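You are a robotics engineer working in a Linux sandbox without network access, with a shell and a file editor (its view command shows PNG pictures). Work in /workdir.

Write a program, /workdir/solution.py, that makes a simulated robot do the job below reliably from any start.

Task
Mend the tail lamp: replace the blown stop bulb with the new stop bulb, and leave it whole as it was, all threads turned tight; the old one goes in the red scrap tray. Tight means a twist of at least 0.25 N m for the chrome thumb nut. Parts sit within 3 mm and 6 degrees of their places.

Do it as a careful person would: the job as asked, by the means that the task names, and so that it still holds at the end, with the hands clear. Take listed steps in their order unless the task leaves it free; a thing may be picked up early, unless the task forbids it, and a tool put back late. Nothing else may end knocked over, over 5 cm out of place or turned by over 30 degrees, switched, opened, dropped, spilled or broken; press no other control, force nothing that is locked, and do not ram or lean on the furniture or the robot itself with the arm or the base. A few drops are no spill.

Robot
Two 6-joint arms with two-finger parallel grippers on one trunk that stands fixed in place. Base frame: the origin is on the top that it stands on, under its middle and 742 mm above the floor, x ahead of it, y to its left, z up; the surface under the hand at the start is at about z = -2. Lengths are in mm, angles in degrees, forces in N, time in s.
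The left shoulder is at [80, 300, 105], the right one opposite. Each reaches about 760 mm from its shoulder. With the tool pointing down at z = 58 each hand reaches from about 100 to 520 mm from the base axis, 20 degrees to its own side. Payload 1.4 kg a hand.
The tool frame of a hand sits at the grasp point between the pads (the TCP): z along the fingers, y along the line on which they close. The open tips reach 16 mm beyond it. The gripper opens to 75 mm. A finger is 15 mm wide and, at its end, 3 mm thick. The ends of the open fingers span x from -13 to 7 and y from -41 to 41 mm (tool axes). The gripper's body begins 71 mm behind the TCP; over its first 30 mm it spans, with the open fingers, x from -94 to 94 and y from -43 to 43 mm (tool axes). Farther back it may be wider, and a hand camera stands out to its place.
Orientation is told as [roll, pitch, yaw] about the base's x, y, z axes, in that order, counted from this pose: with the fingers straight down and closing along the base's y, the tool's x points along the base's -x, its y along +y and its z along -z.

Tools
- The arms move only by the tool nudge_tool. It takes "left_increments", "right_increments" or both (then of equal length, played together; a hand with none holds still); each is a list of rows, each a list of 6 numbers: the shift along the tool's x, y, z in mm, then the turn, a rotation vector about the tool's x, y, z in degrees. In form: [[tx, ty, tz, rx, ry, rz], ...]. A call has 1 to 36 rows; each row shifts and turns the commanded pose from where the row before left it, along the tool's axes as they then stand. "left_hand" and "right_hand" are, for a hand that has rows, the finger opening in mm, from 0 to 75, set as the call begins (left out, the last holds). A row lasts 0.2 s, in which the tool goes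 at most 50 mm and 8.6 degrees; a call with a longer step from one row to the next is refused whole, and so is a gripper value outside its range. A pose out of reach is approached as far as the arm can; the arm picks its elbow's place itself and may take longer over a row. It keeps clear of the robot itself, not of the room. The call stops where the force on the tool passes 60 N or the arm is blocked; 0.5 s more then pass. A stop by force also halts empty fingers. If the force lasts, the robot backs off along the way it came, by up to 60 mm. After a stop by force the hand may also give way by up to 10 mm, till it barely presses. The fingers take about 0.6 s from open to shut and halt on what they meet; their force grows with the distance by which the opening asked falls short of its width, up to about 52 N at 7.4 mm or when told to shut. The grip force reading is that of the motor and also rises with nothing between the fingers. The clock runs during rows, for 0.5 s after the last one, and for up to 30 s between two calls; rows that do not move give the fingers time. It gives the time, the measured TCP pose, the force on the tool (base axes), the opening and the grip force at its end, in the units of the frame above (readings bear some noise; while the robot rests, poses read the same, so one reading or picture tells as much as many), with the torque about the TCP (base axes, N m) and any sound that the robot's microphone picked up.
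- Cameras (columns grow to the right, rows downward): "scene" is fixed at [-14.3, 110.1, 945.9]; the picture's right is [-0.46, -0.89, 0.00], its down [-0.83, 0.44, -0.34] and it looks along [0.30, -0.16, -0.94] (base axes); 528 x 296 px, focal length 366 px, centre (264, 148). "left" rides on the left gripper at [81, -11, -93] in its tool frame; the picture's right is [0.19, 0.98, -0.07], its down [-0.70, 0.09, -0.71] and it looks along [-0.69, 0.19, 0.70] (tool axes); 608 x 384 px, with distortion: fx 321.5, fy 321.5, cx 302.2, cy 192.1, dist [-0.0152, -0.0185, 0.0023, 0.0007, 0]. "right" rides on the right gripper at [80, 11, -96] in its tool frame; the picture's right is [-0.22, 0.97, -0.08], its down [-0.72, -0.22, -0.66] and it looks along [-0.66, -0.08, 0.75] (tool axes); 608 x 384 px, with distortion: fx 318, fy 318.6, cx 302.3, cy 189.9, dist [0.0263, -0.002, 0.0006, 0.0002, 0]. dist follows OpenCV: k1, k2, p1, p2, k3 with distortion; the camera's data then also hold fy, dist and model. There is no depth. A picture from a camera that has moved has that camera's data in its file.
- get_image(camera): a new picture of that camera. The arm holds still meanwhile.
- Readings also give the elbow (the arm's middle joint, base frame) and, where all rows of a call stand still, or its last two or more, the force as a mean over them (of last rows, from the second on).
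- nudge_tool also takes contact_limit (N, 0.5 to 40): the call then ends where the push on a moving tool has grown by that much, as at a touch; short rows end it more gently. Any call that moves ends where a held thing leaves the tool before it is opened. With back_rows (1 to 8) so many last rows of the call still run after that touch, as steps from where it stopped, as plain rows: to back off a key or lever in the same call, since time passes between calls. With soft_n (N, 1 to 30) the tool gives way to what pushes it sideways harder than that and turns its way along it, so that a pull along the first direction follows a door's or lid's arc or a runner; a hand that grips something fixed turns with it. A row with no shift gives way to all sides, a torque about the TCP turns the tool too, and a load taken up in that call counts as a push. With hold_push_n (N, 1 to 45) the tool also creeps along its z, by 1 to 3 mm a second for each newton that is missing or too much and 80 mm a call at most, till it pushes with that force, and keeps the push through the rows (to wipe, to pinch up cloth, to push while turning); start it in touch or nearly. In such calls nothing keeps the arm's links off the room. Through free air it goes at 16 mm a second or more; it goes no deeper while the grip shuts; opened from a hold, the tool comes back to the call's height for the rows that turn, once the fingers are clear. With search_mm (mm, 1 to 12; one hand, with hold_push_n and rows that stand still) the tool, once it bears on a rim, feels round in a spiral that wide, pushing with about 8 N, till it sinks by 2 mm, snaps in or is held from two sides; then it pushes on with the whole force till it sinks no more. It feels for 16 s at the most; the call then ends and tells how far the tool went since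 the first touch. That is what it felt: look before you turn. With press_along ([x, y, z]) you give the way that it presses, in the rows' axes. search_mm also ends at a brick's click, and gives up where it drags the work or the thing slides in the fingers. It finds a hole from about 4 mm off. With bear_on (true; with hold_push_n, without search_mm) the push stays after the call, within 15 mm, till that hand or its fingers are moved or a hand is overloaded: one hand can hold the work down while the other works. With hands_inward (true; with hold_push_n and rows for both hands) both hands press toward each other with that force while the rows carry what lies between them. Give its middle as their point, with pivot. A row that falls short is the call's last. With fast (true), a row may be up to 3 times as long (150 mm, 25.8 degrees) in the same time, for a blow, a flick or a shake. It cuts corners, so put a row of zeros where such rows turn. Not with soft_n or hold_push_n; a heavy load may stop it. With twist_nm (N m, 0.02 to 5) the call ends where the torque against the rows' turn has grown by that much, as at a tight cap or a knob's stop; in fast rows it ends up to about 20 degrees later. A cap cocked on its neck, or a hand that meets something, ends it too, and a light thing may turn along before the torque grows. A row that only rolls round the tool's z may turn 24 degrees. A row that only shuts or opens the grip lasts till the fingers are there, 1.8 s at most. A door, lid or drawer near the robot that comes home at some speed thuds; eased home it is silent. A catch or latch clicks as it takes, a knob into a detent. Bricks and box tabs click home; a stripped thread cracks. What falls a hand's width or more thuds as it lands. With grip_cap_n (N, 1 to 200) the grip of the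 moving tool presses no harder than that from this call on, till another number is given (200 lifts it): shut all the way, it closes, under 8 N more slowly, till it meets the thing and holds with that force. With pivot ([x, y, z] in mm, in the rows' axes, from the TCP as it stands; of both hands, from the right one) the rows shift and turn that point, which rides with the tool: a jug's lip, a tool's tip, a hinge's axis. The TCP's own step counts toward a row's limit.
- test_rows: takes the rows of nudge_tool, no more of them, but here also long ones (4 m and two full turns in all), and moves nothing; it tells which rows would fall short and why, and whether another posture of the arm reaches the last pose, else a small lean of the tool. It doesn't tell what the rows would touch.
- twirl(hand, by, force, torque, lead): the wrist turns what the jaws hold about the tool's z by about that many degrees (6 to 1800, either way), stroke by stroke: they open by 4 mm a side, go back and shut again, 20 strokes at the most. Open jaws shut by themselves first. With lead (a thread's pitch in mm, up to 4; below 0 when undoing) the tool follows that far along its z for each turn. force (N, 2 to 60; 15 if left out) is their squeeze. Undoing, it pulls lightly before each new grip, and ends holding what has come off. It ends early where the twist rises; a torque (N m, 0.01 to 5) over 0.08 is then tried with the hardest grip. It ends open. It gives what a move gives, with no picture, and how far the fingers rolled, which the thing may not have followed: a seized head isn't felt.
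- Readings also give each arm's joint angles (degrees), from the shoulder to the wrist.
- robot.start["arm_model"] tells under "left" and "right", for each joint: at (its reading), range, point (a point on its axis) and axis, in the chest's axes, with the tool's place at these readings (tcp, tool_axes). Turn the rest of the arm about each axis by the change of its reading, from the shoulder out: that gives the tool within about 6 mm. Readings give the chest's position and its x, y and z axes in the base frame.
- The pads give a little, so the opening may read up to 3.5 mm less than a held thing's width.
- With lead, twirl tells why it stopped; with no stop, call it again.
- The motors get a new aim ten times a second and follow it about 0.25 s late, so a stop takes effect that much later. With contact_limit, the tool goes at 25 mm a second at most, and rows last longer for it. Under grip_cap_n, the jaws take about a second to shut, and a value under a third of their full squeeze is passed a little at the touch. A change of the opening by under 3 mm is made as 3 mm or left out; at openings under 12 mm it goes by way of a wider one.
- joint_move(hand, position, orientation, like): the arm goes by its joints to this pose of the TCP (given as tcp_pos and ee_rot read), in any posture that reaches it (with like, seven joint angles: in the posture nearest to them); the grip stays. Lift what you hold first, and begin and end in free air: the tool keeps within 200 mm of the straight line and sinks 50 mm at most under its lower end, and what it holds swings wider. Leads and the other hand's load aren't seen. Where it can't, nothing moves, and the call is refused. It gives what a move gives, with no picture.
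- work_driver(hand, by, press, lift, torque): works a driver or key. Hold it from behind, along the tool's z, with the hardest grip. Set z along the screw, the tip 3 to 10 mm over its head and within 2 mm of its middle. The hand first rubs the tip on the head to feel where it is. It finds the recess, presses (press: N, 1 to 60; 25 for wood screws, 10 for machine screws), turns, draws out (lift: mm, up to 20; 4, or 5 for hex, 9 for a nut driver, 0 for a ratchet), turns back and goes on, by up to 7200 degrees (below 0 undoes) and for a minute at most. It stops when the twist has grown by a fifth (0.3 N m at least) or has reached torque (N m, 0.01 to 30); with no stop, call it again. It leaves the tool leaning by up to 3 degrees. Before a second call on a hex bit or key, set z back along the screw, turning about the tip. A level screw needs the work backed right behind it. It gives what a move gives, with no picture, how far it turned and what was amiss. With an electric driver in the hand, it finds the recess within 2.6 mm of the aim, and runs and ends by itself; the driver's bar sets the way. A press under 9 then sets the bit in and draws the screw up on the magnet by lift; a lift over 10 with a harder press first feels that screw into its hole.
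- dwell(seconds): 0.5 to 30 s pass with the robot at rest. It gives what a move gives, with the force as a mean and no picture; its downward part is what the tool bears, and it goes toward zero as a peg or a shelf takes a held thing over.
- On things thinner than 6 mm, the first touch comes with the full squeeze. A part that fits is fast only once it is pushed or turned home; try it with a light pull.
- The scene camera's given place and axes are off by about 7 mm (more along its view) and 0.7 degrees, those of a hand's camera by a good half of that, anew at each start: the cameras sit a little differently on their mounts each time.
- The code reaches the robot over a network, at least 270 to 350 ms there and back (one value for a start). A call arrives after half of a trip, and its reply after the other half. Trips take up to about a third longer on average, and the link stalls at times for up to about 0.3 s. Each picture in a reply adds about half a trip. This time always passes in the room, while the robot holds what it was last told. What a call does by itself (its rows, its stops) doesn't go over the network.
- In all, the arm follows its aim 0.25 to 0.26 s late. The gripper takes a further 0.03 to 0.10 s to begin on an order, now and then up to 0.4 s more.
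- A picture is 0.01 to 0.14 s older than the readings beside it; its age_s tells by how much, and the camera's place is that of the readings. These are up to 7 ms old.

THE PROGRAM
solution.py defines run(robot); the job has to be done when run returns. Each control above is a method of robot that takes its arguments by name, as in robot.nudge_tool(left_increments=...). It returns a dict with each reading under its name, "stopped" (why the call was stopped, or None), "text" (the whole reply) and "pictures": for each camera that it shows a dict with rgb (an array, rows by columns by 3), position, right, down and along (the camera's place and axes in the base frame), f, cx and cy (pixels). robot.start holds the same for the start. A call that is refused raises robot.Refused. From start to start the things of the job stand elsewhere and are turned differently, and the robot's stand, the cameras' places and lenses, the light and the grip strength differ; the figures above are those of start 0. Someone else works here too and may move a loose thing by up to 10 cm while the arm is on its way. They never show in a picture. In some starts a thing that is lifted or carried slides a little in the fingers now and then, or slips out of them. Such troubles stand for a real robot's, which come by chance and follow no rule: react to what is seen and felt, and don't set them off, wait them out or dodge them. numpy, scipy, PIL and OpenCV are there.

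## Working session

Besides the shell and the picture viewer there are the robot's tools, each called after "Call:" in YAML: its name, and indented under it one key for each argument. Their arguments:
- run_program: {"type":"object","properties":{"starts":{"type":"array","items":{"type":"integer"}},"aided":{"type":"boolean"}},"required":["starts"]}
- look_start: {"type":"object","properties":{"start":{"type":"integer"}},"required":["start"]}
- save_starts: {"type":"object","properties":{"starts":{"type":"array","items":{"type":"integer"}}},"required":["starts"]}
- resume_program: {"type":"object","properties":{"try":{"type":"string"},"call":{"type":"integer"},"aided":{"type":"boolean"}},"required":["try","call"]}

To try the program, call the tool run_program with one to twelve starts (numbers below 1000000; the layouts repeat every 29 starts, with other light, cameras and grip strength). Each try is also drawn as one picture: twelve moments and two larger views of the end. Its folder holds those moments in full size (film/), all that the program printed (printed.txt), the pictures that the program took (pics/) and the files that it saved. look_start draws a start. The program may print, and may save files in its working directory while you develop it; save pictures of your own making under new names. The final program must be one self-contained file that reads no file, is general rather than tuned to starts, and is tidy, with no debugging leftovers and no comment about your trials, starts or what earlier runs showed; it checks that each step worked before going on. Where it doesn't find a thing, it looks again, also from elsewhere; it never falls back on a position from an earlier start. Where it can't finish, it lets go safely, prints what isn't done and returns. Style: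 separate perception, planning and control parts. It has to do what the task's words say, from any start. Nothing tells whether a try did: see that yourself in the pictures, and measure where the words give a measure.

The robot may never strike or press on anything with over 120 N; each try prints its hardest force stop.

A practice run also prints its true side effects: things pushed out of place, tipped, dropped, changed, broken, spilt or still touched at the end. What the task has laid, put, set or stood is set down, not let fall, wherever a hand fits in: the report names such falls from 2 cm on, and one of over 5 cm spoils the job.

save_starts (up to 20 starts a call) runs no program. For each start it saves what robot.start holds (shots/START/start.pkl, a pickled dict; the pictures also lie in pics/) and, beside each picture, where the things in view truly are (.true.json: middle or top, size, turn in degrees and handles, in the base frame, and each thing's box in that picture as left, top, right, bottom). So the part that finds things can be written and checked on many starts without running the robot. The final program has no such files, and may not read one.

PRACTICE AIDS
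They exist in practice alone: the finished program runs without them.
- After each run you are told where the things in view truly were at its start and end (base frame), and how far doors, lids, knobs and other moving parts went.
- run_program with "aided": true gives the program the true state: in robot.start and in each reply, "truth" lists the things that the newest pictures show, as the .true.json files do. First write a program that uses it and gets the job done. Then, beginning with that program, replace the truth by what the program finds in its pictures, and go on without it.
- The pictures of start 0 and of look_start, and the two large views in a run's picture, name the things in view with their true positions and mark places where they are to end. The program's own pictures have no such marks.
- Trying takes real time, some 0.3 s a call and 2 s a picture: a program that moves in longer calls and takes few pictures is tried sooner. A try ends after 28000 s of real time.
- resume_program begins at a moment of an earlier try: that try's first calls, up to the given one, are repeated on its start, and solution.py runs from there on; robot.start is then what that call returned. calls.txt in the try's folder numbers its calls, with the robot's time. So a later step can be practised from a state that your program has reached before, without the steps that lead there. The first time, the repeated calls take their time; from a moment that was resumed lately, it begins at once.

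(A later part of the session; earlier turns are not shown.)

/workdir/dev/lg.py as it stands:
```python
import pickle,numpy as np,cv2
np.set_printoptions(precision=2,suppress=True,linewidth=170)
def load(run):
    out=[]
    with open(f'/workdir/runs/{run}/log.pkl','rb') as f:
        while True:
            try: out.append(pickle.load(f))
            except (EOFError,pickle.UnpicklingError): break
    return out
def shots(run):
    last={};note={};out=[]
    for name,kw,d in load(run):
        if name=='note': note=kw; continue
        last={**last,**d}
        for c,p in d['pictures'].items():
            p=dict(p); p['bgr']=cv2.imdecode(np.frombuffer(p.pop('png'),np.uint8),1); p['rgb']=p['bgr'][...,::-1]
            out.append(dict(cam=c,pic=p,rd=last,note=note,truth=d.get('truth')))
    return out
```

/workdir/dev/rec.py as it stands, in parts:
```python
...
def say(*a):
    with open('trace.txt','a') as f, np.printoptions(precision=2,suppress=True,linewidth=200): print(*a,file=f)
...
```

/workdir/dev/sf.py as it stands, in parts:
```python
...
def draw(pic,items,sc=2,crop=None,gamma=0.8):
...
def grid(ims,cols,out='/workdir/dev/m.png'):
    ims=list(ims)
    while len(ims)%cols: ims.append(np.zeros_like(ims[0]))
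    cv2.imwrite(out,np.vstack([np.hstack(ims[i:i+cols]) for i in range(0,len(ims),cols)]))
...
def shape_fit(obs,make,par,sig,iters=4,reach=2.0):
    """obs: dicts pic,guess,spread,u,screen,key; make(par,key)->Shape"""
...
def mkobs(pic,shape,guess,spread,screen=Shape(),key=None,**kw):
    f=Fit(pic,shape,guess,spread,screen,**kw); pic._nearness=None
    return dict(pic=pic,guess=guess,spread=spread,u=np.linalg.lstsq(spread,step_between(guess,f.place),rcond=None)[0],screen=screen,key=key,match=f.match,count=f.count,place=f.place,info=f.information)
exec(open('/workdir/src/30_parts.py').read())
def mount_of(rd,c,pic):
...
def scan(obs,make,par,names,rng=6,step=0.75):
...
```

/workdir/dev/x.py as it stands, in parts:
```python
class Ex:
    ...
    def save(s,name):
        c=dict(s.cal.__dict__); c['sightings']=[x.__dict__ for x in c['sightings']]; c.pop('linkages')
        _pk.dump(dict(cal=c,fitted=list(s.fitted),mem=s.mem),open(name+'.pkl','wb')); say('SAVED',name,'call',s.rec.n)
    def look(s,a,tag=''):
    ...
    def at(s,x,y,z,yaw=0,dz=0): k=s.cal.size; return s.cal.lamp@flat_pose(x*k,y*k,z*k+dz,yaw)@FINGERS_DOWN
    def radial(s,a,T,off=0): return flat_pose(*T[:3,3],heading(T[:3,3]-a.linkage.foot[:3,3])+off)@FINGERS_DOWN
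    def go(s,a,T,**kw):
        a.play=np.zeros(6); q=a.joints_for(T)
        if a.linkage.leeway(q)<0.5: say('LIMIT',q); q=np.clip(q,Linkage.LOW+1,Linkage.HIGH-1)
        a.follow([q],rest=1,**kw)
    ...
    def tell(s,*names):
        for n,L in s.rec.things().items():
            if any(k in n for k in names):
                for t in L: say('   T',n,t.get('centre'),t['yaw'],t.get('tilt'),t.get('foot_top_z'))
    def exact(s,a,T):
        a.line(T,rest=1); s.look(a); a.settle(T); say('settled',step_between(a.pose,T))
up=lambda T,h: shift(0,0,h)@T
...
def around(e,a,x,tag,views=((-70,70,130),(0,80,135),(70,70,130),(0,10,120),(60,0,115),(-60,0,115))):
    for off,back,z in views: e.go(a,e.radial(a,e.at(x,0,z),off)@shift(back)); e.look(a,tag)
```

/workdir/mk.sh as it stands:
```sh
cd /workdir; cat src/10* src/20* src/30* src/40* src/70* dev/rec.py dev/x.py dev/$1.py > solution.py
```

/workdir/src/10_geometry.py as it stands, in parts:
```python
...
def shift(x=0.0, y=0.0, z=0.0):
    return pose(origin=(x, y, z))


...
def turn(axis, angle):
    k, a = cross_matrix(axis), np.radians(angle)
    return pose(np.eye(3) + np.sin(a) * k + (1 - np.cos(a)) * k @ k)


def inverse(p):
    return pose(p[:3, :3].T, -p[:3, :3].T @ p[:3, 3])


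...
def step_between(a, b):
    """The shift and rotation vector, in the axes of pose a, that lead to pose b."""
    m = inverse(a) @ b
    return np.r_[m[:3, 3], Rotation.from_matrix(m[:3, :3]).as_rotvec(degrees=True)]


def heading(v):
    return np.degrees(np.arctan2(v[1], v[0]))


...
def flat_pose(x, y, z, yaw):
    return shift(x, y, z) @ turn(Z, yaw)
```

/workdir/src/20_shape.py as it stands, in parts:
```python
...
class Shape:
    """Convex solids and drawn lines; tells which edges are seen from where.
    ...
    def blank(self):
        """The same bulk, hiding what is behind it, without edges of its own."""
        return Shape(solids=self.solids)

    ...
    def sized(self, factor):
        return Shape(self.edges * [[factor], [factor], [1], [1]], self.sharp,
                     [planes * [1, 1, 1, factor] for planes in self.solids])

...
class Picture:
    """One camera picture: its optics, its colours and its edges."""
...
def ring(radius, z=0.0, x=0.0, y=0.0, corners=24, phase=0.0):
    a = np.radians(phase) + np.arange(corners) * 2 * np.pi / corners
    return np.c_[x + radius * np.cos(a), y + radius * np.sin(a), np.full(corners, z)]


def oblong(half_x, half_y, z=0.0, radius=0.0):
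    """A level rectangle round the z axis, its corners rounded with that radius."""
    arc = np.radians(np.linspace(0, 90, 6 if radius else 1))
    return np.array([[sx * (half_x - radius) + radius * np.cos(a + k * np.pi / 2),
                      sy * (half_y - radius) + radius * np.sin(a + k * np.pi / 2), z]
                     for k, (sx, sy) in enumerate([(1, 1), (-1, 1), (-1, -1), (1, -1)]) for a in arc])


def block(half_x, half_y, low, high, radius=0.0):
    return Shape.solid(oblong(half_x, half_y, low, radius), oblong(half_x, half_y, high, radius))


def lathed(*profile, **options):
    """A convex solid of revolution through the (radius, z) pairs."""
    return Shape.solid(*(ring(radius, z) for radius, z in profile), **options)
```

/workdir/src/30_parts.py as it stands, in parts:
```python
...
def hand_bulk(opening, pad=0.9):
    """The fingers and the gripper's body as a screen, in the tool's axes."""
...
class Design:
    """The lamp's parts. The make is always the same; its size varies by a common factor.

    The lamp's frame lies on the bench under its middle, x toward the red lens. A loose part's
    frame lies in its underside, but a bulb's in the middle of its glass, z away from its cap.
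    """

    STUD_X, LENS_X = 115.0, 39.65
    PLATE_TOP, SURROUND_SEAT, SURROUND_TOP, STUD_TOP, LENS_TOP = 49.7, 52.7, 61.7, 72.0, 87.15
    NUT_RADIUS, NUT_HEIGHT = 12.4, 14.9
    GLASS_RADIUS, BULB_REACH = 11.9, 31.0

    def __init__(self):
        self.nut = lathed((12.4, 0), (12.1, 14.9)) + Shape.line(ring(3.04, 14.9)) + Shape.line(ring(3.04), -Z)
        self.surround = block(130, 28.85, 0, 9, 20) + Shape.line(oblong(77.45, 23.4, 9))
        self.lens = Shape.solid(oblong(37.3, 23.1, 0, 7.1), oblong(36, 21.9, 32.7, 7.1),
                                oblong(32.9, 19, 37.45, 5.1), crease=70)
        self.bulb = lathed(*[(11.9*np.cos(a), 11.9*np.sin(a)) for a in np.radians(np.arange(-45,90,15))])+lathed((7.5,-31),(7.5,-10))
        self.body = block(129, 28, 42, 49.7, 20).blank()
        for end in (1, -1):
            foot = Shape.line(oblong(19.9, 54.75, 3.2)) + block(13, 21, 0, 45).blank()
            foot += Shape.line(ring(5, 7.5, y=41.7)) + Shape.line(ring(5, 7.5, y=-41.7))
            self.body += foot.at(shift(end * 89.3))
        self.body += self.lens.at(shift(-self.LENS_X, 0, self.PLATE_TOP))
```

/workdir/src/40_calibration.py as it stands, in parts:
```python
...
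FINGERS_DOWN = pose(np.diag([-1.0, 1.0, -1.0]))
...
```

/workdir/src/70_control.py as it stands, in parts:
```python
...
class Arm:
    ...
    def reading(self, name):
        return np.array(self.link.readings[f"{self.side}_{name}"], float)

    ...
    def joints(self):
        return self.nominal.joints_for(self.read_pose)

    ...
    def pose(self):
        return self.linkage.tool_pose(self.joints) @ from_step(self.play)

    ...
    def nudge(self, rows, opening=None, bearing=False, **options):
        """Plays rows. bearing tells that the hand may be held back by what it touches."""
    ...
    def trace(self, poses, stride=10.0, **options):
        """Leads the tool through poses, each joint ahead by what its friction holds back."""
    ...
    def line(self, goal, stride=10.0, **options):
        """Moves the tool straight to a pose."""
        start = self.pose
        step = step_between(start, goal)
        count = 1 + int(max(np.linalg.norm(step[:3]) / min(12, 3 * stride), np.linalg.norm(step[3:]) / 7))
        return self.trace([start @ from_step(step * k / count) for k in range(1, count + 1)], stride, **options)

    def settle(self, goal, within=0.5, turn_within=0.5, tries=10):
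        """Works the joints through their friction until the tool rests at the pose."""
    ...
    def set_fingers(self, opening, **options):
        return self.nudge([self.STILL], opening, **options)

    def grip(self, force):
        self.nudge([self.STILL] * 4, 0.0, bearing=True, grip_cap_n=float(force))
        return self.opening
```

```bash
cd /workdir && cat runs/008_start0/trace.txt | cut -c1-220 | grep -v "^  #.*[0-9] $\|get_i\|^look  " | cut -c1-170; cd dev; python3 - <<'E'
from lg import *
L=load('008_start0'); ims={}
for i,(n,kw,d) in enumerate(L):
    if n=='note' and kw['tag']:
        p=list(L[i-1][2]['pictures'].values())[0]; ims.setdefault(kw['tag'],[]).append(cv2.imdecode(np.frombuffer(p['png'],np.uint8),1))
sel=[ims['bulb'][1],ims['bulb'][2],ims['nosur'][1],ims['held sur'][0]]
cv2.imwrite('m.png',np.vstack([np.hstack(sel[:2]),np.hstack(sel[2:])]))
E
```

```text
truth {'name': 'chrome lamp surround', 'centre': [279.0, -95.0, 53.0], 'size': [252.0, 56.0, 9.0], 'yaw': -83.0, 'tilt': 0, 'foot_top_z': [49.0, 58.0]}
LIMIT [59.9  32.39 63.69 87.62 89.93 63.5 ]
settled [0.02 0.08 0.18 0.07 0.06 0.11]
PULL 0 23.0 0.3 [-0.19 -0.04  1.24] [-0.08 -0.98  2.24]
PULL 1 23.0 0.3 [-0.99 -0.3   0.36] [-0.7  -0.86  1.2 ]
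PULL 2 23.0 0.3 [-0.82  0.1  -0.69] [-0.79 -0.75  0.22]
PULL 3 23.0 0.0 [-0.82 -0.17  0.2 ] [-0.46 -0.66  0.83]
PULL 4 22.8 0.3 [-0.92 -0.51  0.14] [-0.76 -0.63  1.03]
PULL 5 22.6 0.7 [ 0.18 -0.16 -0.52] [-0.65 -0.91  0.28]
PULL 6 22.4 0.3 [-0.12 -0.26  0.07] [-0.17 -1.17  0.93]
PULL 7 22.6 0.2 [ 1.34 -0.41  0.57] [ 0.43 -1.1   1.46]
PULL 8 22.6 0.4 [ 0.75 -0.35  0.34] [ 0.57 -0.95  0.97]
PULL 9 22.6 0.6 [ 0.33 -0.16  0.72] [ 0.67 -1.05  1.45]
PULL 10 22.4 0.4 [-0.48 -0.3  -1.14] [-0.25 -0.74 -0.43]
PULL 11 22.4 0.3 [-0.57 -0.22  0.13] [-0.13 -0.89  0.91]
PULL 12 22.4 0.2 [-0.04 -0.2  -0.43] [-0.34 -0.95  0.3 ]
PULL 13 22.4 6.1 [-0.7  -0.07  0.03] [ 0.05 -0.63  0.02]
   T chrome thumb nut [265.0, 16.0, 78.0] -98.0 1 [71.0, 85.0]
   T chrome thumb nut [292.0, -205.0, 67.0] -56.0 0 [59.0, 74.0]
look held nut 123 left 0.7 160 play [-0.51  0.24  0.18  0.16 -0.05  0.15] stand [-13.78  -3.24   4.01] 253.9
look held nut 126 left 0.73 110 play [ 0.34 -0.04 -0.18  0.09 -0.06 -0.06] stand [-14.04  -3.71   3.94] 253.3
look held nut 129 left 0.77 14 play [0. 0. 0. 0. 0. 0.] stand [-14.04  -3.71   3.94] 253.3
  #130 nudge contact_limit=4 left=13 t=345.6 [195.4 125.4  20. ] [ -0.2   4.8 -51.2] [-0.9  1.  -1.6] w 22.4 29.4 >> stopped in row 8 (left hand): the force on the tool c
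touch 0.4662539219253006
look lying nut 133 left 0.76 97 play [ 0.05 -0.53  0.12 -0.05 -0.07  0.12] stand [-14.    -4.84   3.46] 253.2
look lying nut 135 left 0.7 124 play [ 0.09 -1.    0.02 -0.    0.03  0.19] stand [-14.31  -5.69   3.3 ] 253.1
   T chrome thumb nut [189.0, 113.0, 5.0] 172.0 0 [-2.0, 12.0]
   T chrome thumb nut [292.0, -205.0, 67.0] -56.0 0 [59.0, 74.0]
settled [ 0.39  0.19 -0.11  0.   -0.1   0.07]
PULL 0 22.6 0.5 [-0.83 -0.17  2.77] [-1.5  -0.03  1.79]
PULL 1 22.4 0.4 [-0.35 -0.52 -0.26] [-1.02  0.08 -0.9 ]
PULL 2 22.4 0.8 [ 0.17 -0.21 -0.03] [-1.34  0.06 -0.2 ]
PULL 3 22.4 0.3 [-0.41 -0.67  0.86] [-1.44  0.11  0.31]
PULL 4 22.4 0.4 [ 0.19 -0.22 -1.03] [-1.32 -0.03 -1.11]
PULL 5 22.4 0.3 [-0.08 -0.11  0.18] [-1.42  0.25 -0.5 ]
PULL 6 22.6 0.5 [ 1.03 -0.41  0.35] [-0.62  0.13 -0.21]
PULL 7 22.4 0.4 [-0.11 -0.01  0.27] [-1.35  0.06 -0.2 ]
PULL 8 22.4 0.5 [ 0.35 -0.05  0.18] [-0.85  0.15 -0.11]
PULL 9 22.4 6.0 [ 0.62 -0.15 -1.04] [-0.41 -0.19 -1.03]
   T chrome thumb nut [189.0, 113.0, 5.0] 172.0 0 [-2.0, 12.0]
   T chrome thumb nut [292.0, -205.0, 77.0] -56.0 0 [70.0, 85.0]
look held nut 224 right 0.62 250 play [ 0.01 -0.09 -0.14 -0.1   0.17 -0.1 ] stand [-10.89  -5.56   3.43] 253.6
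look held nut 227 right 0.85 46 play [0. 0. 0. 0. 0. 0.] stand [-10.89  -5.56   3.43] 253.6
look held nut 232 right 0.82 18 play [0. 0. 0. 0. 0. 0.] stand [-10.89  -5.56   3.43] 253.6
  #233 nudge contact_limit=4 right=16 t=613.1 [ 296.4 -328.3   16.6] [ 1.7  1.6 -5.1] [-1.5  0.6  0.3] w 22.4 30.1 >> stopped in row 11 (right hand): the force on the too
touch -0.12472971470987204
look lying nut 236 right 0.81 61 play [-0.36 -0.09  0.2  -0.35 -0.02 -0.11] stand [-10.89  -6.09   2.68] 253.4
look lying nut 238 right 0.84 43 play [0. 0. 0. 0. 0. 0.] stand [-10.89  -6.09   2.68] 253.4
   T chrome thumb nut [189.0, 113.0, 5.0] 172.0 0 [-2.0, 12.0]
   T chrome thumb nut [297.0, -328.0, 5.0] -174.0 0 [-2.0, 12.0]
SAVED nutsoff call 239
look nonuts 241 right 0.67 374 play [-1.24 -0.21  0.33  0.06 -0.09  0.22] stand [-10.73  -5.91   2.76] 253.5
look nonuts 243 right 0.68 413 play [-0.13  0.19  0.48  0.02 -0.12 -0.13] stand [-10.74  -5.93   2.77] 253.6
look nonuts 245 right 0.64 322 play [-0.03  0.7  -0.47  0.14  0.2  -0.08] stand [-10.75  -5.96   2.67] 253.6
settled [ 0.06 -0.23 -0.04 -0.05 -0.02 -0.15]
settled [-0.29  0.23  0.27  0.03 -0.03 -0.12]
GRIP 55.3
look gripped sur 261 right 0.73 274 play [-0.13 -0.1   0.22 -0.58  0.13  0.05] stand [-10.61  -5.38   1.46] 253.4
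look held sur 263 right 0.67 222 play [-0.56 -0.78  0.55 -0.33 -0.22 -0.15] stand [-10.6   -5.28   1.15] 253.3
   T amber tail lens [274.0, -56.0, 64.0] -83.0 0 [46.0, 82.0]
   T red tail lens [283.0, -133.0, 64.0] -83.0 0 [46.0, 82.0]
   T chrome lamp surround [279.0, -94.0, 64.0] -84.0 0 [59.0, 68.0]
look held sur 265 right 0.66 195 play [-0.2  -0.5   0.29  0.07 -0.12  0.13] stand [-10.74  -5.14   1.45] 253.3
   T amber tail lens [274.0, -56.0, 64.0] -83.0 0 [46.0, 82.0]
   T red tail lens [283.0, -133.0, 64.0] -83.0 0 [46.0, 82.0]
   T chrome lamp surround [279.0, -93.0, 104.0] -84.0 0 [100.0, 109.0]
look held sur 267 right 0.59 139 play [ 0.48 -0.71  0.41 -0.17  0.12 -0.35] stand [-10.56  -5.16   1.39] 253.3
look held sur 269 right 0.54 62 play [ 0.35 -0.7  -0.41  0.05  0.31  0.  ] stand [-10.55  -5.13   1.66] 253.6
  #270 nudge contact_limit=4 right=13 t=680.8 [ 173.5 -108.7   16.1] [ 1.6  0.2 98. ] [0.3 0.5 1.3] w 55.3 36.4 >> stopped in row 7 (right hand): the force on the tool ch
touch 2.134054901246955
look lying sur 273 right 0.66 112 play [ 0.12  0.55  0.35 -0.1   0.32 -0.12] stand [-10.6   -5.19   1.7 ] 253.4
look lying sur 275 right 0.66 146 play [-0.63 -0.27  0.54 -0.03  0.19 -0.1 ] stand [-10.84  -5.07   2.18] 253.6
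   T chrome lamp surround [172.0, -106.0, 2.0] -84.0 0 [-2.0, 6.0]
SAVED suroff call 275
look nosur 277 right 0.5 230 play [-0.41  0.47  0.91  0.12 -0.08  0.11] stand [-10.9   -5.     2.39] 253.6
look nosur 279 right 0.56 197 play [ 0.44  0.32 -0.35 -0.18  0.04  0.02] stand [-10.91  -4.99   2.27] 253.6
look nosur 281 right 0.6 253 play [-0.91  0.19 -0.11 -0.3   0.01  0.27] stand [-10.92  -4.96   2.39] 253.6
look nosur 283 right 0.55 243 play [-0.13 -1.13 -0.75 -0.17  0.06  0.01] stand [-10.9   -4.91   2.4 ] 253.5
look nosur 285 right 0.62 267 play [-0.36 -0.17  0.5   0.18  0.03  0.27] stand [-10.95  -4.9    2.46] 253.6
look nosur 287 right 0.6 246 play [ 0.7   0.47 -0.84  0.15  0.35 -0.17] stand [-10.85  -4.9    2.35] 253.5
settled [ 0.11  0.43  0.02  0.05  0.01 -0.02]
settled [-0.46 -0.25 -0.41  0.13 -0.03  0.01]
GRIP 42.7
look held lens 307 right 0.47 118 play [ 0.52 -1.2  -0.97 -0.06 -0.1  -0.03] stand [-10.86  -4.9    2.2 ] 253.5
   T amber tail lens [274.0, -56.0, 64.0] -83.0 0 [46.0, 82.0]
   T red tail lens [284.0, -132.0, 77.0] -83.0 0 [59.0, 96.0]
look held lens 309 right 0.33 134 play [0. 0. 0. 0. 0. 0.] stand [-10.86  -4.9    2.2 ] 253.5
   T amber tail lens [274.0, -56.0, 64.0] -83.0 0 [46.0, 82.0]
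   T red tail lens [282.0, -133.0, 118.0] -84.0 0 [99.0, 136.0]
   T new stop bulb [393.0, -65.0, 8.0] 97.0 81 [-9.0, 25.0]
look held lens 311 right 0.0 0 play [0. 0. 0. 0. 0. 0.] stand [-10.86  -4.9    2.2 ] 253.5
look held lens 316 right 0.77 22 play [0. 0. 0. 0. 0. 0.] stand [-10.86  -4.9    2.2 ] 253.5
  #317 nudge contact_limit=4 right=15 t=771.9 [ 382.7 -255.3   26. ] [1.3 1.4 9.6] [ 1.1  0.2 -0.2] w 42.7 20.3 >> stopped in row 10 (right hand): the force on the tool c
touch 0.6017408608045685
look lying lens 320 right 0.0 0 play [0. 0. 0. 0. 0. 0.] stand [-10.86  -4.9    2.2 ] 253.5
look lying lens 322 right 0.0 0 play [0. 0. 0. 0. 0. 0.] stand [-10.86  -4.9    2.2 ] 253.5
   T amber tail lens [274.0, -56.0, 64.0] -83.0 0 [46.0, 82.0]
   T red tail lens [383.0, -254.0, 16.0] -172.0 0 [-2.0, 34.0]
SAVED lensoff call 322
look bulb 324 right 0.58 139 play [-0.19  0.12 -0.4   0.03 -0.04  0.09] stand [-10.85  -4.87   2.17] 253.4
look bulb 326 right 0.6 124 play [ 0.57  0.42 -0.27 -0.14  0.03 -0.03] stand [-10.85  -4.86   2.04] 253.4
look bulb 328 right 0.64 180 play [-0.52  0.51 -0.91 -0.21  0.07  0.16] stand [-10.86  -4.82   2.04] 253.4
look bulb 330 right 0.58 142 play [-0.19 -0.67 -0.5   0.02 -0.    0.15] stand [-10.86  -4.78   2.05] 253.3
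look bulb 332 right 0.6 162 play [ 1.06 -0.05  0.13  0.12 -0.06  0.22] stand [-10.88  -4.78   2.05] 253.4
look bulb 334 right 0.68 127 play [ 0.51  0.57  0.02  0.05 -0.12 -0.09] stand [-10.84  -4.8    1.95] 253.3
[{'name': 'amber tail lens', 'centre': [274.0, -56.0, 64.0], 'size': [75.0, 50.0, 37.0], 'yaw': -83.0, 'tilt': 0, 'foot_top_z': [46.0, 82.0]}, {'name': 'red tail lens', '
```

View /workdir/dev/m.png

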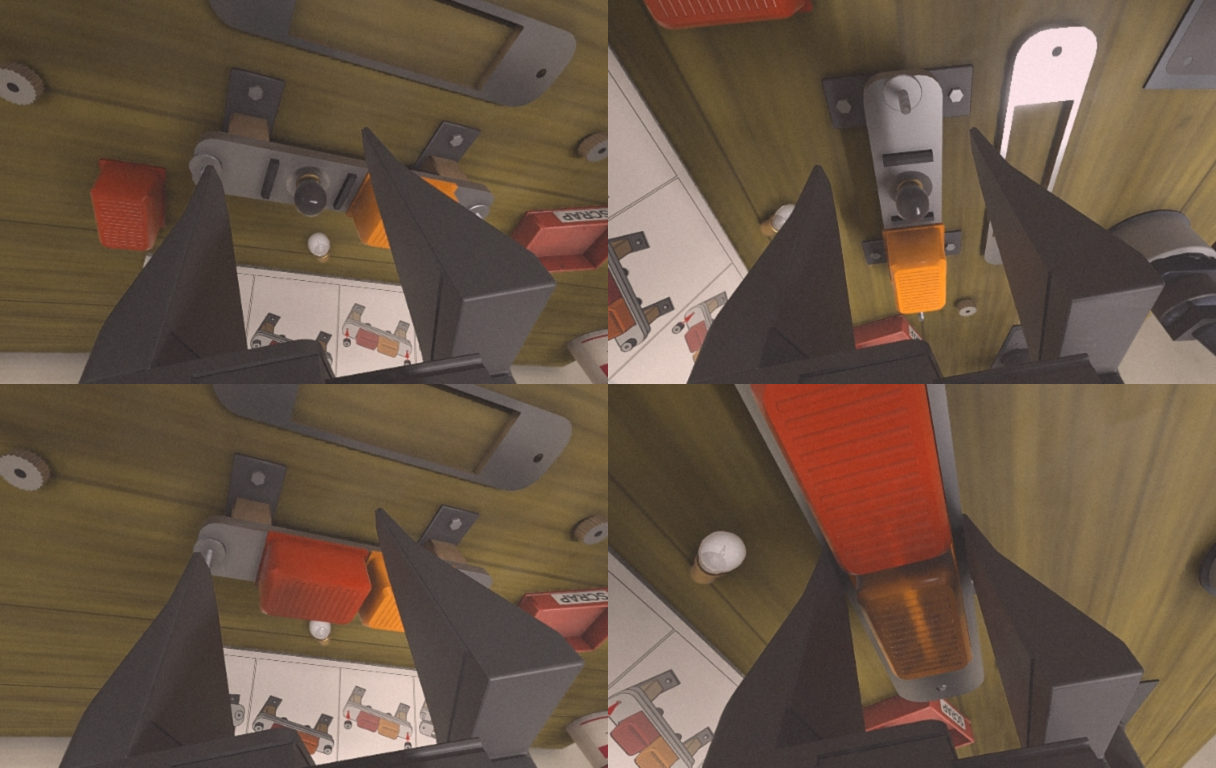

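```bash
cd /workdir && tail -1 runs/008_start0/trace.txt | tr '}' '\n' | grep bulb; cat > dev/e7.py <<'E'
def run(robot):
    e=Ex(robot,'/workdir/runs/008_start0/lensoff.pkl'); a=e.arms['right']
    G=e.at(39.65,0,66,180,dz=6); e.go(a,up(G,50),opening=40); e.exact(a,up(G,25)); e.exact(a,G); say('GRIP',a.grip(20)); e.look(a,'gripped'); e.tell('blown')
    a.nudge([[0,0,0,0,0,-5]]*4+[a.STILL]*2,bearing=True); e.look(a); e.tell('blown'); say(a.reading('torque'))
    a.nudge([[0,0,0,0,0,5]]*4+[a.STILL]*2,bearing=True); e.look(a); e.tell('blown'); say(a.reading('torque'))
    for i in range(10):
        a.nudge([[0,0,-2,0,0,0]]*2+[a.STILL]*2,bearing=True); say('rel',step_between(G,a.pose))
        if a.pose[2,3]-G[2,3]>22: break
    e.look(a,'held'); e.tell('blown'); a.aim=a.joints
    a.line(up(G,30)); e.look(a,'held'); e.tell('blown'); e.save('pulled')
    around(e,a,40,'empty')
E
sh mk.sh e7
cat > dev/v.py <<'E'
from lg import *
import sys
# v.py run cols scale tag:i[:crop] ...
L=load(sys.argv[1]); cols=int(sys.argv[2]); sc=float(sys.argv[3]); ims={}
for i,(n,kw,d) in enumerate(L):
    if n=='note' and kw.get('tag'):
        p=list(L[i-1][2]['pictures'].values())[0]; ims.setdefault(kw['tag'],[]).append(p['png'])
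sel=[]
for s in sys.argv[4:]:
    t=s.split(':'); im=cv2.imdecode(np.frombuffer(ims[t[0]][int(t[1])],np.uint8),1)
    if len(t)>2: c=list(map(int,t[2].split(','))); im=im[c[1]:c[3],c[0]:c[2]]
    sel.append(cv2.resize(im,None,fx=sc,fy=sc,interpolation=cv2.INTER_CUBIC if sc>1 else cv2.INTER_AREA))
while len(sel)%cols: sel.append(sel[0]*0)
cv2.imwrite('/workdir/dev/m.png',np.vstack([np.hstack(sel[i:i+cols]) for i in range(0,len(sel),cols)]))
E
```

```text
, {'name': 'new stop bulb', 'centre': [393.0, -65.0, 8.0], 'size': [23.0, 23.0, 43.0], 'yaw': 97.0, 'tilt': 81, 'foot_top_z': [-9.0, 25.0]
, {'name': 'blown stop bulb', 'centre': [283.0, -133.0, 52.0], 'size': [23.0, 23.0, 43.0], 'yaw': -83.0, 'tilt': 0, 'foot_top_z': [31.0, 73.0]
```

Call:
resume_program:
  try: "008_start0"
  call: 322
  aided: true

```text
start 0: the program ran to its end; ended at 857 s after 45 calls; force stops 0; side effects: tl blown is still touched; picture: runs/009_start0/film.png
truly, at the start (base frame, mm): amber tail lens middle [274.0, -56.0, 64.0], turned -83.0 degrees; red tail lens middle [283.0, -133.0, 64.0], turned -83.0 degrees; chrome lamp surround middle [279.0, -95.0, 53.0], turned -83.0 degrees; new stop bulb middle [393.0, -65.0, 8.0], turned 97.0 degrees; chrome thumb nut middle [266.0, 16.0, 65.0], turned -83.0 degrees; chrome thumb nut middle [292.0, -205.0, 67.0], turned -56.0 degrees; red scrap tray inside top [293.0, 202.0, 2.0], turned -66.0 degrees; spares block middle [375.0, -409.0, 9.0], turned -71.0 degrees; red scrap tray middle [293.0, 202.0, 11.0], turned -66.0 degrees; bearing grease tub middle [500.0, 569.0, 42.0], turned -101.0 degrees; tail lamp leaflet middle [550.0, -3.0, 141.0], turned -86.0 degrees; primer aerosol middle [636.0, -671.0, 104.0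], turned -141.0 degrees
truly, at the end (base frame, mm): amber tail lens middle [274.0, -56.0, 64.0], turned -83.0 degrees; red tail lens middle [383.0, -254.0, 16.0], turned -172.0 degrees; chrome lamp surround middle [172.0, -106.0, 2.0], turned -84.0 degrees; new stop bulb middle [393.0, -65.0, 8.0], turned 97.0 degrees; chrome thumb nut middle [189.0, 113.0, 5.0], turned 172.0 degrees; chrome thumb nut middle [297.0, -328.0, 5.0], turned -174.0 degrees; blown stop bulb middle [284.0, -132.0, 94.0], turned 157.0 degrees; red scrap tray inside top [293.0, 202.0, 2.0], turned -66.0 degrees; red scrap tray middle [293.0, 202.0, 11.0], turned -66.0 degrees; tail lamp leaflet middle [550.0, -3.0, 141.0], turned -86.0 degrees; spares block middle [375.0, -409.0, 9.0], turned -71.0 degrees; bearing grease tub middle [500.0, 569.0, 42.0], turned -101.0 degrees
```

```bash
cd /workdir && sed -n '/GRIP/,/SAVED/p' runs/009_start0/trace.txt | grep -v get_i| cut -c1-150; cd dev; python3 v.py 009_start0 3 2 held:1:200,50,400,250 empty:1:200,80,400,280 empty:2:200,80,400,280 empty:3:200,0,400,200 empty:4:200,0,400,200 gripped:0:200,50,400,250
```

```text
GRIP 22.1
look gripped 18 right 0.7 56 play [0. 0. 0. 0. 0. 0.] stand [-10.89  -4.88   2.3 ] 253.5
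   T blown stop bulb [283.0, -133.0, 52.0] -84.0 0 [31.0, 73.0]
  #19 nudge right=6 t=809.1 [ 284.8 -133.3   66.7] [  1.   -1.8 117.2] [2.3 1.3 0.9] w 21.9 19.0 
look  20 right 0.66 94 play [ 1.16  0.51 -1.53 -0.16  0.26  0.12] stand [-10.96  -4.85   2.65] 253.6
   T blown stop bulb [283.0, -133.0, 52.0] -70.0 0 [31.0, 73.0]
[ 0.01 -0.03 -0.07]
  #21 nudge right=6 t=812.2 [ 285.  -135.    66.6] [ 1.  -0.9 99.9] [-1.1 -1.6 -0.7] w 22.1 19.4 
look  22 right 0.66 56 play [0. 0. 0. 0. 0. 0.] stand [-10.96  -4.85   2.65] 253.6
   T blown stop bulb [283.0, -133.0, 52.0] -83.0 0 [31.0, 73.0]
[-0.1   0.15  0.1 ]
  #23 nudge right=4 t=815.0 [ 284.6 -135.3   66.9] [ 1.3 -0.7 99.4] [-1.4 -2.1 -4. ] w 22.1 19.5 
rel [ 1.58  0.34  1.01  0.36  0.09 -1.14]
  #24 nudge right=4 t=816.7 [ 284.5 -135.5   67.1] [ 1.4 -0.7 99.3] [-1.5 -2.8 -6.6] w 22.1 19.8 
rel [ 1.76  0.46  0.82  0.26  0.09 -1.05]
  #25 nudge right=4 t=818.3 [ 284.1 -135.    67.1] [ 2.  -0.6 99.2] [-2.  -2.9 -8. ] w 22.1 19.3 
rel [ 1.22  0.8   0.88 -0.34  0.21 -0.95]
  #26 nudge right=4 t=820.0 [ 284.4 -135.4   67.2] [ 2.1 -0.7 99. ] [-2.9 -2.6 -9.8] w 22.1 19.3 
rel [ 1.66  0.54  0.79 -0.44  0.11 -0.75]
  #27 nudge right=4 t=821.6 [ 284.2 -135.    67.6] [ 2.6 -0.4 99. ] [ -1.2  -2.2 -11.3] w 22.1 19.2 
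rel [ 1.22  0.69  0.45 -0.93  0.44 -0.75]
  #28 nudge right=4 t=823.4 [ 284.4 -135.2   68.1] [ 2.7 -0.5 98.9] [ -2.5  -3.  -15.2] w 22.1 19.7 
rel [ 1.45  0.52 -0.05 -1.04  0.34 -0.65]
  #29 nudge right=4 t=825.0 [ 284.3 -135.    68.4] [ 3.2 -0.5 98.8] [ -2.1  -3.2 -15.9] w 22.3 19.2 
rel [ 1.24  0.59 -0.3  -1.54  0.36 -0.56]
  #30 nudge right=4 t=826.7 [ 284.2 -134.5   97.3] [ 1.8 -1.5 98.6] [-0.5 -1.2 -1.9] w 22.3 20.3 >> heard: pop
rel [  0.44   0.93 -29.28  -0.17  -0.7   -0.37]
look held 31 right 0.58 74 play [ 0.5  -0.25 -0.13 -0.02 -0.02 -0.06] stand [-10.96  -4.84   2.65] 253.6
   T blown stop bulb [283.0, -133.0, 82.0] -84.0 1 [60.0, 104.0]
  #32 nudge right=1 t=829.0 [ 285.6 -133.3   99.3] [ 1.6 -0.6 97.8] [-1.5 -1.  -0.8] w 22.3 19.5 
look held 33 right 0.57 85 play [ 0.24 -0.18 -0.32 -0.02 -0.07 -0.06] stand [-10.95  -4.83   2.64] 253.6
   T blown stop bulb [284.0, -132.0, 84.0] -85.0 1 [63.0, 106.0]
SAVED pulled call 33
```

View /workdir/dev/m.png

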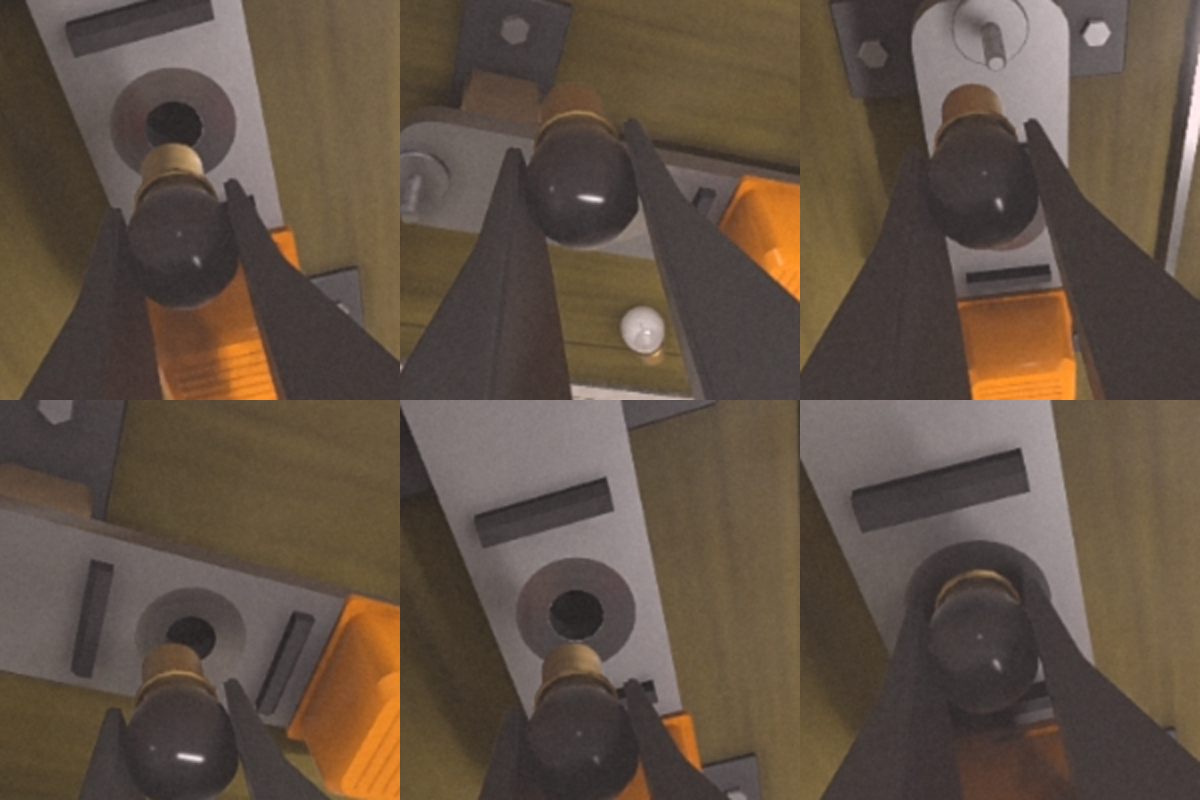

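```bash
cd /workdir
cat >> dev/sf.py <<'E'
def tagged(run,*tags):
    L=load(run); rd={}; out=[]
    for i,(n,kw,d) in enumerate(L):
        if n!='note': rd={**rd,**d}
        elif 'tool' in kw and (not tags or kw.get('tag') in tags):
            c,p=list(L[i-1][2]['pictures'].items())[0]; p=dict(p); p['rgb']=cv2.imdecode(np.frombuffer(p.pop('png'),np.uint8),1)[...,::-1]
            w=rd[c+'_gripper_width']
            out.append(dict(kw,pic=Picture(p),cam=c,opening=w,view=inverse(kw['tool']@kw['M']),screen=hand_bulk(w).at(inverse(kw['M'])),truth=L[i-1][2].get('truth')))
    return out
E
cat > dev/m1.py <<'E'
from sf import *
D=Design()
def make(p,key):
    b=block(p['px'],p['py'],p['pb'],p['pt'],p['pr'])
    for end in (1,-1):
        foot = Shape.line(oblong(19.9, 54.75, 3.2)) + block(13, 21, 0, 45).blank()
        foot += Shape.line(ring(5, 7.5, y=41.7)) + Shape.line(ring(5, 7.5, y=-41.7))
        b+=foot.at(shift(end*89.3))
        b+=(lathed((p['wr'],49),(p['wr'],p['wt']))+lathed((p['sr'],p['wt']),(p['sr'],p['st']))).at(shift(end*115))
        b+=block(p['rt'],p['rl'],p['pt'],p['rh']).at(shift(p['cx']+end*p['rx']))
    b+=Shape.line(ring(p['dr'],p['dz'],x=p['cx']))
    if key=='empty': b+=Shape.line(ring(p['hr'],p['hz'],x=p['cx']))
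    if key=='bulb': b+=D.bulb.at(shift(39.65,0,66)).blank()
    if key=='nosur': b+=D.lens.at(shift(39.65,0,49.7))
    return (b+D.lens.at(shift(-39.65,0,49.7))).sized(253.4/260)
p=dict(px=129,py=28,pb=44,pt=49.7,pr=20,wr=13,wt=52.7,sr=3,st=69,rt=2.5,rl=19,rh=55,cx=39.65,rx=30,dr=18,dz=50,hr=7.8,hz=50)
obs=[]
for o in tagged('008_start0','bulb','nosur')+tagged('009_start0','empty','held'):
    k=o['tag'].replace('held','empty'); scr=o['screen']+(D.bulb.sized(1.1).at(inverse(o['M'])@shift(0,0,5)@turn(X,180)).blank() if k=='empty' else Shape())
    obs.append(mkobs(o['pic'],make(p,k),o['view']@o['lamp'],np.diag([1.5,1.5,1.5,.5,.5,.5]),scr,k))
p=scan(obs,make,p,['py','px','pr','pb','rx','rl','rt','rh','dr','hr','wr','st'],3,0.5)
p=shape_fit(obs,make,p,{k:1.5 for k in p},5)
grid([draw(o['pic'],[(make(p,o['key']),o['place'],o['screen'])],2)[:560,300:900] for o in (obs[8],obs[12])],2)
E
cd dev; python3 m1.py
```

```text
py 25.0 0.42; px 126.0 0.43; pr 20.5 0.43; pb 44.0 0.43; rx 30.0 0.43; rl 16.5 0.436; rt 2.5 0.436; rh 55.0 0.436; dr 17.5 0.438; hr 8.3 0.438; wr 11.5 0.444; st 69.0 0.444; 
it 0 match 0.453 step 0.97
it 1 match 0.478 step 1.06
it 2 match 0.498 step 1.19
it 3 match 0.527 step 0.92
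it 4 match 0.539 step 0.93
{'px': 124.71, 'py': 24.15, 'pb': 42.97, 'pt': 49.27, 'pr': 15.86, 'wr': 11.14, 'wt': 52.5, 'sr': 2.71, 'st': 70.16, 'rt': 2.79, 'rl': 16.99, 'rh': 54.62, 'cx': 39.58, 'rx': 29.91, 'dr': 16.95, 'dz': 49.45, 'hr': 7.66, 'hz': 49.07}
sd>0.15 {'pr': 0.22, 'st': 0.31, 'hz': 0.34}
```

View /workdir/dev/m.png

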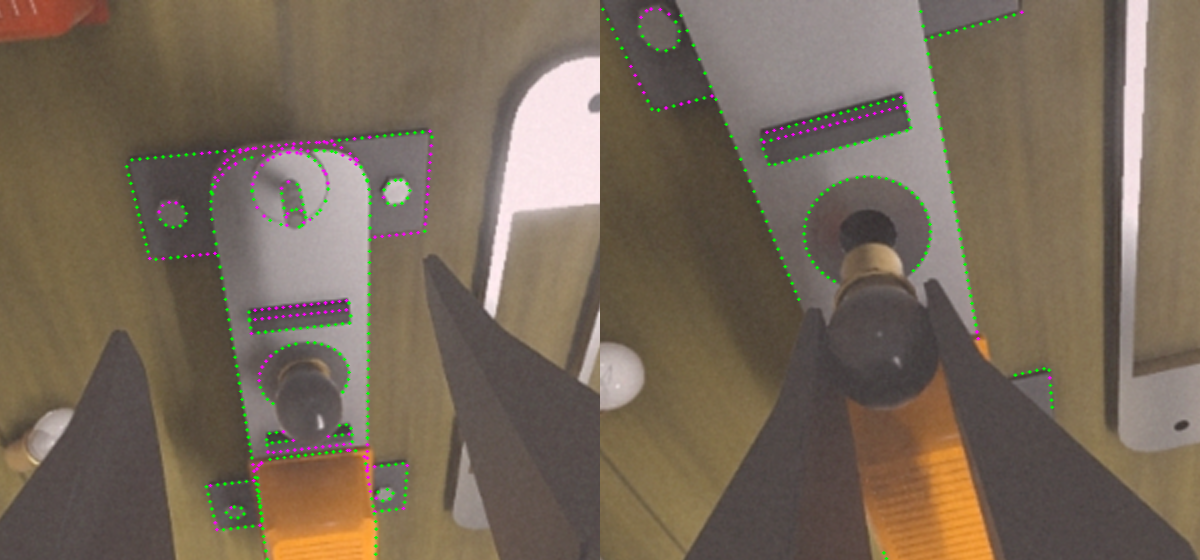

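```bash
cd /workdir && python3 - <<'E'
p='src/30_parts.py'; s=open(p).read()
a=s.index("        self.bulb = lathed(")
s=s[:a]+'''        self.bulb = lathed((7.3, -14), *[(11.9*np.cos(a), 11.9*np.sin(a)) for a in np.radians(np.arange(-15,90,15))])+lathed((8.3,-16.5),(8.3,-14))+lathed((7,-32.3),(7,-16.5))
        self.socket = Shape.line(ring(16.95, 49.5, x=self.LENS_X))
        self.body = block(124.7, 24.15, 43, 49.4, 16) + self.lens.at(shift(-self.LENS_X, 0, self.PLATE_TOP))
        for end in (1, -1):
            foot = Shape.line(oblong(19.9, 54.75, 3.2)) + block(13, 21, 0, 45).blank()
            foot += Shape.line(ring(5, 7.5, y=41.7)) + Shape.line(ring(5, 7.5, y=-41.7))
            stud = Shape.line(ring(11.1, 52.5)) + lathed((2.8, 52.5), (2.8, self.STUD_TOP))
            self.body += foot.at(shift(end * 89.3)) + stud.at(shift(end * self.STUD_X))
            self.socket += block(2.75, 17, 49.4, 54.7).at(shift(self.LENS_X + end * 29.9))
        self.body += self.socket


'''
s=s.replace("61.7, 72.0, 87.15","61.7, 70.0, 87.15")
open(p,'w').write(s)
E
cat > dev/e8.py <<'E'
def run(robot):
    e=Ex(robot,'/workdir/runs/008_start0/nutsoff.pkl'); a=e.arms['right']
    G=e.radial(a,e.at(115,0,61.7,dz=20),90); e.look(a); e.tell('nut')
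    for dx in (0,1.2,2.4):
        T=G@shift(dx); a.line(up(T,14)); a.settle(up(T,14)); a.line(up(T,-1),1.5,bearing=True,rest=2); say('OFFSET',dx,step_between(G,a.pose)); e.look(a,'on'); e.tell('nut')
        a.line(up(T,14),4)
    T=G@shift(0,3); a.settle(up(T,11))
    a.nudge([a.STILL]*5,hold_push_n=6,search_mm=5); say('SEARCH',step_between(G,a.pose)); e.look(a,'on'); e.tell('nut')
    C=G[:3,3].copy(); C[2]=a.pose[2,3]; mid=heading(-G[:3,0])-90
    at=lambda y,dz=0: flat_pose(C[0],C[1],C[2]+dz,mid+y)@FINGERS_DOWN
    arc=lambda p,q,dz=0: [at(y,dz) for y in np.linspace(p,q,26)[1:]]
    for i in range(18):
        r=a.trace(arc(90,-90,-5 if i<2 else 0),30,bearing=True,rest=1,twist_nm=0.2); say('TURNED',i,step_between(at(-90),a.pose),a.reading('torque')); C[2]-=0.5
        if r['stopped']: break
        if i<3:
            z=a.pose[2,3]; P=a.pose; a.line(up(P,7),4,rest=1,bearing=True); say('PULL',a.pose[2,3]-z); a.line(P,4,bearing=True); e.look(a); e.tell('nut')
        a.set_fingers(38); a.trace(arc(-90,90),30); a.settle(at(90),1.2,1,4); a.grip(30)
    e.look(a); e.tell('nut'); e.save('snug'); a.grip(52)
    for i in range(8):
        a.nudge([[0,0,0,0,0,1.0]]+[a.STILL]*3,bearing=True); say('TORQUE',a.reading('torque'),a.joints)
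E
sh mk.sh e8
```

```text
(no output)
```

Call:
resume_program:
  try: "008_start0"
  call: 223
  aided: true

```text
start 0: the program ran to its end; ended at 929 s after 115 calls; force stops 0; side effects: tl nut is still touched; picture: runs/010_start0/film.png
truly, at the start (base frame, mm): amber tail lens middle [274.0, -56.0, 64.0], turned -83.0 degrees; red tail lens middle [283.0, -133.0, 64.0], turned -83.0 degrees; chrome lamp surround middle [279.0, -95.0, 53.0], turned -83.0 degrees; new stop bulb middle [393.0, -65.0, 8.0], turned 97.0 degrees; chrome thumb nut middle [266.0, 16.0, 65.0], turned -83.0 degrees; chrome thumb nut middle [292.0, -205.0, 67.0], turned -56.0 degrees; red scrap tray inside top [293.0, 202.0, 2.0], turned -66.0 degrees; spares block middle [375.0, -409.0, 9.0], turned -71.0 degrees; red scrap tray middle [293.0, 202.0, 11.0], turned -66.0 degrees; bearing grease tub middle [500.0, 569.0, 42.0], turned -101.0 degrees; tail lamp leaflet middle [550.0, -3.0, 141.0], turned -86.0 degrees; primer aerosol middle [636.0, -671.0, 104.0], turned -141.0 degrees
truly, at the end (base frame, mm): amber tail lens middle [274.0, -56.0, 64.0], turned -83.0 degrees; red tail lens middle [283.0, -133.0, 64.0], turned -83.0 degrees; chrome lamp surround middle [279.0, -95.0, 53.0], turned -83.0 degrees; new stop bulb middle [393.0, -65.0, 8.0], turned 97.0 degrees; chrome thumb nut middle [189.0, 113.0, 5.0], turned 172.0 degrees; chrome thumb nut middle [292.0, -205.0, 65.0], turned -28.0 degrees; red scrap tray inside top [293.0, 202.0, 2.0], turned -66.0 degrees; red scrap tray middle [293.0, 202.0, 11.0], turned -66.0 degrees; spares block middle [375.0, -409.0, 9.0], turned -71.0 degrees; tail lamp leaflet middle [550.0, -3.0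, 141.0], turned -86.0 degrees; bearing grease tub middle [500.0, 569.0, 42.0], turned -101.0 degrees
```

```bash
cd /workdir && cat runs/010_start0/trace.txt | grep -v "^  #.*[0-9] $\|get_i\|^look \|189.0"| cut -c1-260
```

```text
   T chrome thumb nut [293.0, -205.0, 96.0] -56.0 0 [89.0, 103.0]
OFFSET 0 [-0.03 -0.27 -5.37  0.39 -0.12  0.09]
   T chrome thumb nut [292.0, -205.0, 71.0] -55.0 0 [64.0, 79.0]
OFFSET 1.2 [  1.39  -0.53 -10.51   0.69  -0.07   0.11]
   T chrome thumb nut [293.0, -207.0, 76.0] -56.0 1 [69.0, 84.0]
OFFSET 2.4 [  2.11   0.32 -10.74   0.08   0.04  -0.04]
   T chrome thumb nut [293.0, -208.0, 76.0] -55.0 0 [69.0, 83.0]
  #31 nudge hold_push_n=6 search_mm=5 right=5 t=662.7 [ 293.2 -204.4   81.2] [  2.3  -0.4 112.9] [-3.   0.6  8.9] w 22.6 30.1 >> the right tool went since the first touch: [2.6, -0.2, -5.0]
SEARCH [ 0.05 -0.07 -5.27 -0.93  1.06  0.96]
   T chrome thumb nut [292.0, -205.0, 71.0] -56.0 0 [64.0, 79.0]
TURNED 0 [ 1.76  0.8   1.71  0.14  0.85 -1.62] [-0.01 -0.2   0.04]
PULL 0.3582899815627911
   T chrome thumb nut [292.0, -205.0, 71.0] 129.0 0 [64.0, 78.0]
TURNED 1 [ 0.04 -0.13  0.27 -0.06 -0.12 -0.56] [-0.04  0.03  0.07]
PULL 0.7472099362761497
   T chrome thumb nut [292.0, -205.0, 70.0] -51.0 0 [63.0, 78.0]
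TURNED 2 [ 0.22  0.09  1.25 -0.36 -0.29 -0.63] [-0.11  0.2   0.05]
PULL 0.26226697779893016
   T chrome thumb nut [292.0, -205.0, 70.0] 130.0 0 [63.0, 77.0]
TURNED 3 [ 0.12 -0.11  1.39 -0.01 -0.34 -1.25] [-0.06 -0.08  0.04]
TURNED 4 [-0.5   0.07  0.71  0.19 -0.35 -1.05] [0.05 0.02 0.04]
TURNED 5 [-0.13 -0.09  1.17 -0.13 -0.33 -0.65] [-0.04 -0.04  0.05]
TURNED 6 [-0.11  0.1   1.15  0.4  -0.06 -0.96] [0.06 0.   0.04]
TURNED 7 [ 0.22 -0.14  1.02 -0.35 -0.61 -0.53] [0.05 0.19 0.05]
TURNED 8 [ 0.32  0.09  1.06 -0.23 -0.22 -0.34] [-0.04  0.26  0.07]
TURNED 9 [-0.44  0.1   0.88 -0.11 -0.23 -0.85] [-0.11  0.17  0.05]
TURNED 10 [ 0.23  0.05  0.17 -0.22 -0.12 -0.55] [-0.1   0.21  0.09]
TURNED 11 [ 0.29 -0.14  0.99 -0.02 -0.13 -0.55] [-0.06  0.16  0.03]
TURNED 12 [ 0.51 -0.16  1.09 -0.03 -0.13 -0.35] [ 0.02 -0.16  0.02]
  #105 nudge twist_nm=0.2 right=26 t=911.8 [ 290.4 -205.5   75. ] [ -0.3   2.  -40. ] [-0.8  0.3 -0.2] w 22.4 30.4 >> stopped in row 23 (right hand): the torque grew by the amount asked; the commanded pose is now the measured one
TURNED 13 [  0.22  -0.4    1.84  -0.07  -0.4  -26.23] [-0.01  0.11 -0.07]
   T chrome thumb nut [292.0, -205.0, 65.0] -24.0 0 [58.0, 72.0]
SAVED snug call 106
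TORQUE [-0.17  0.13  0.13] [ 13.13   2.67 113.72  65.04  88.58  53.2 ]
TORQUE [ 0.16 -0.13  0.12] [ 13.14   2.64 113.75  65.04  88.57  53.32]
TORQUE [ 0.18 -0.17  0.11] [ 13.09   2.63 113.77  65.04  88.57  53.47]
TORQUE [ 0.2  -0.3   0.25] [ 13.05   2.59 113.81  65.1   88.61  54.13]
TORQUE [ 0.25 -0.38  0.27] [ 12.98   2.52 113.88  65.08  88.6   54.66]
TORQUE [ 0.28 -0.39  0.22] [ 12.95   2.49 113.91  65.22  88.69  55.62]
TORQUE [ 0.26 -0.42  0.24] [ 12.9    2.41 114.    65.28  88.72  56.56]
TORQUE [ 0.27 -0.38  0.32] [ 12.83   2.35 114.07  65.34  88.75  57.4 ]
```

```bash
cd /workdir
cat > dev/e9.py <<'E'
def run(robot):
    e=Ex(robot,'/workdir/runs/010_start0/snug.pkl'); a=e.arms['right']
    for i in range(24):
        r=a.nudge([[0,0,0,0,0,1.0]]*3+[a.STILL]*2,bearing=True); say('TORQUE',a.reading('torque')[2],a.joints[5].round(1))
        if i%6==5: e.look(a); e.tell('nut')
    say(r['text'])
E
sh mk.sh e9
```

```text
(no output)
```

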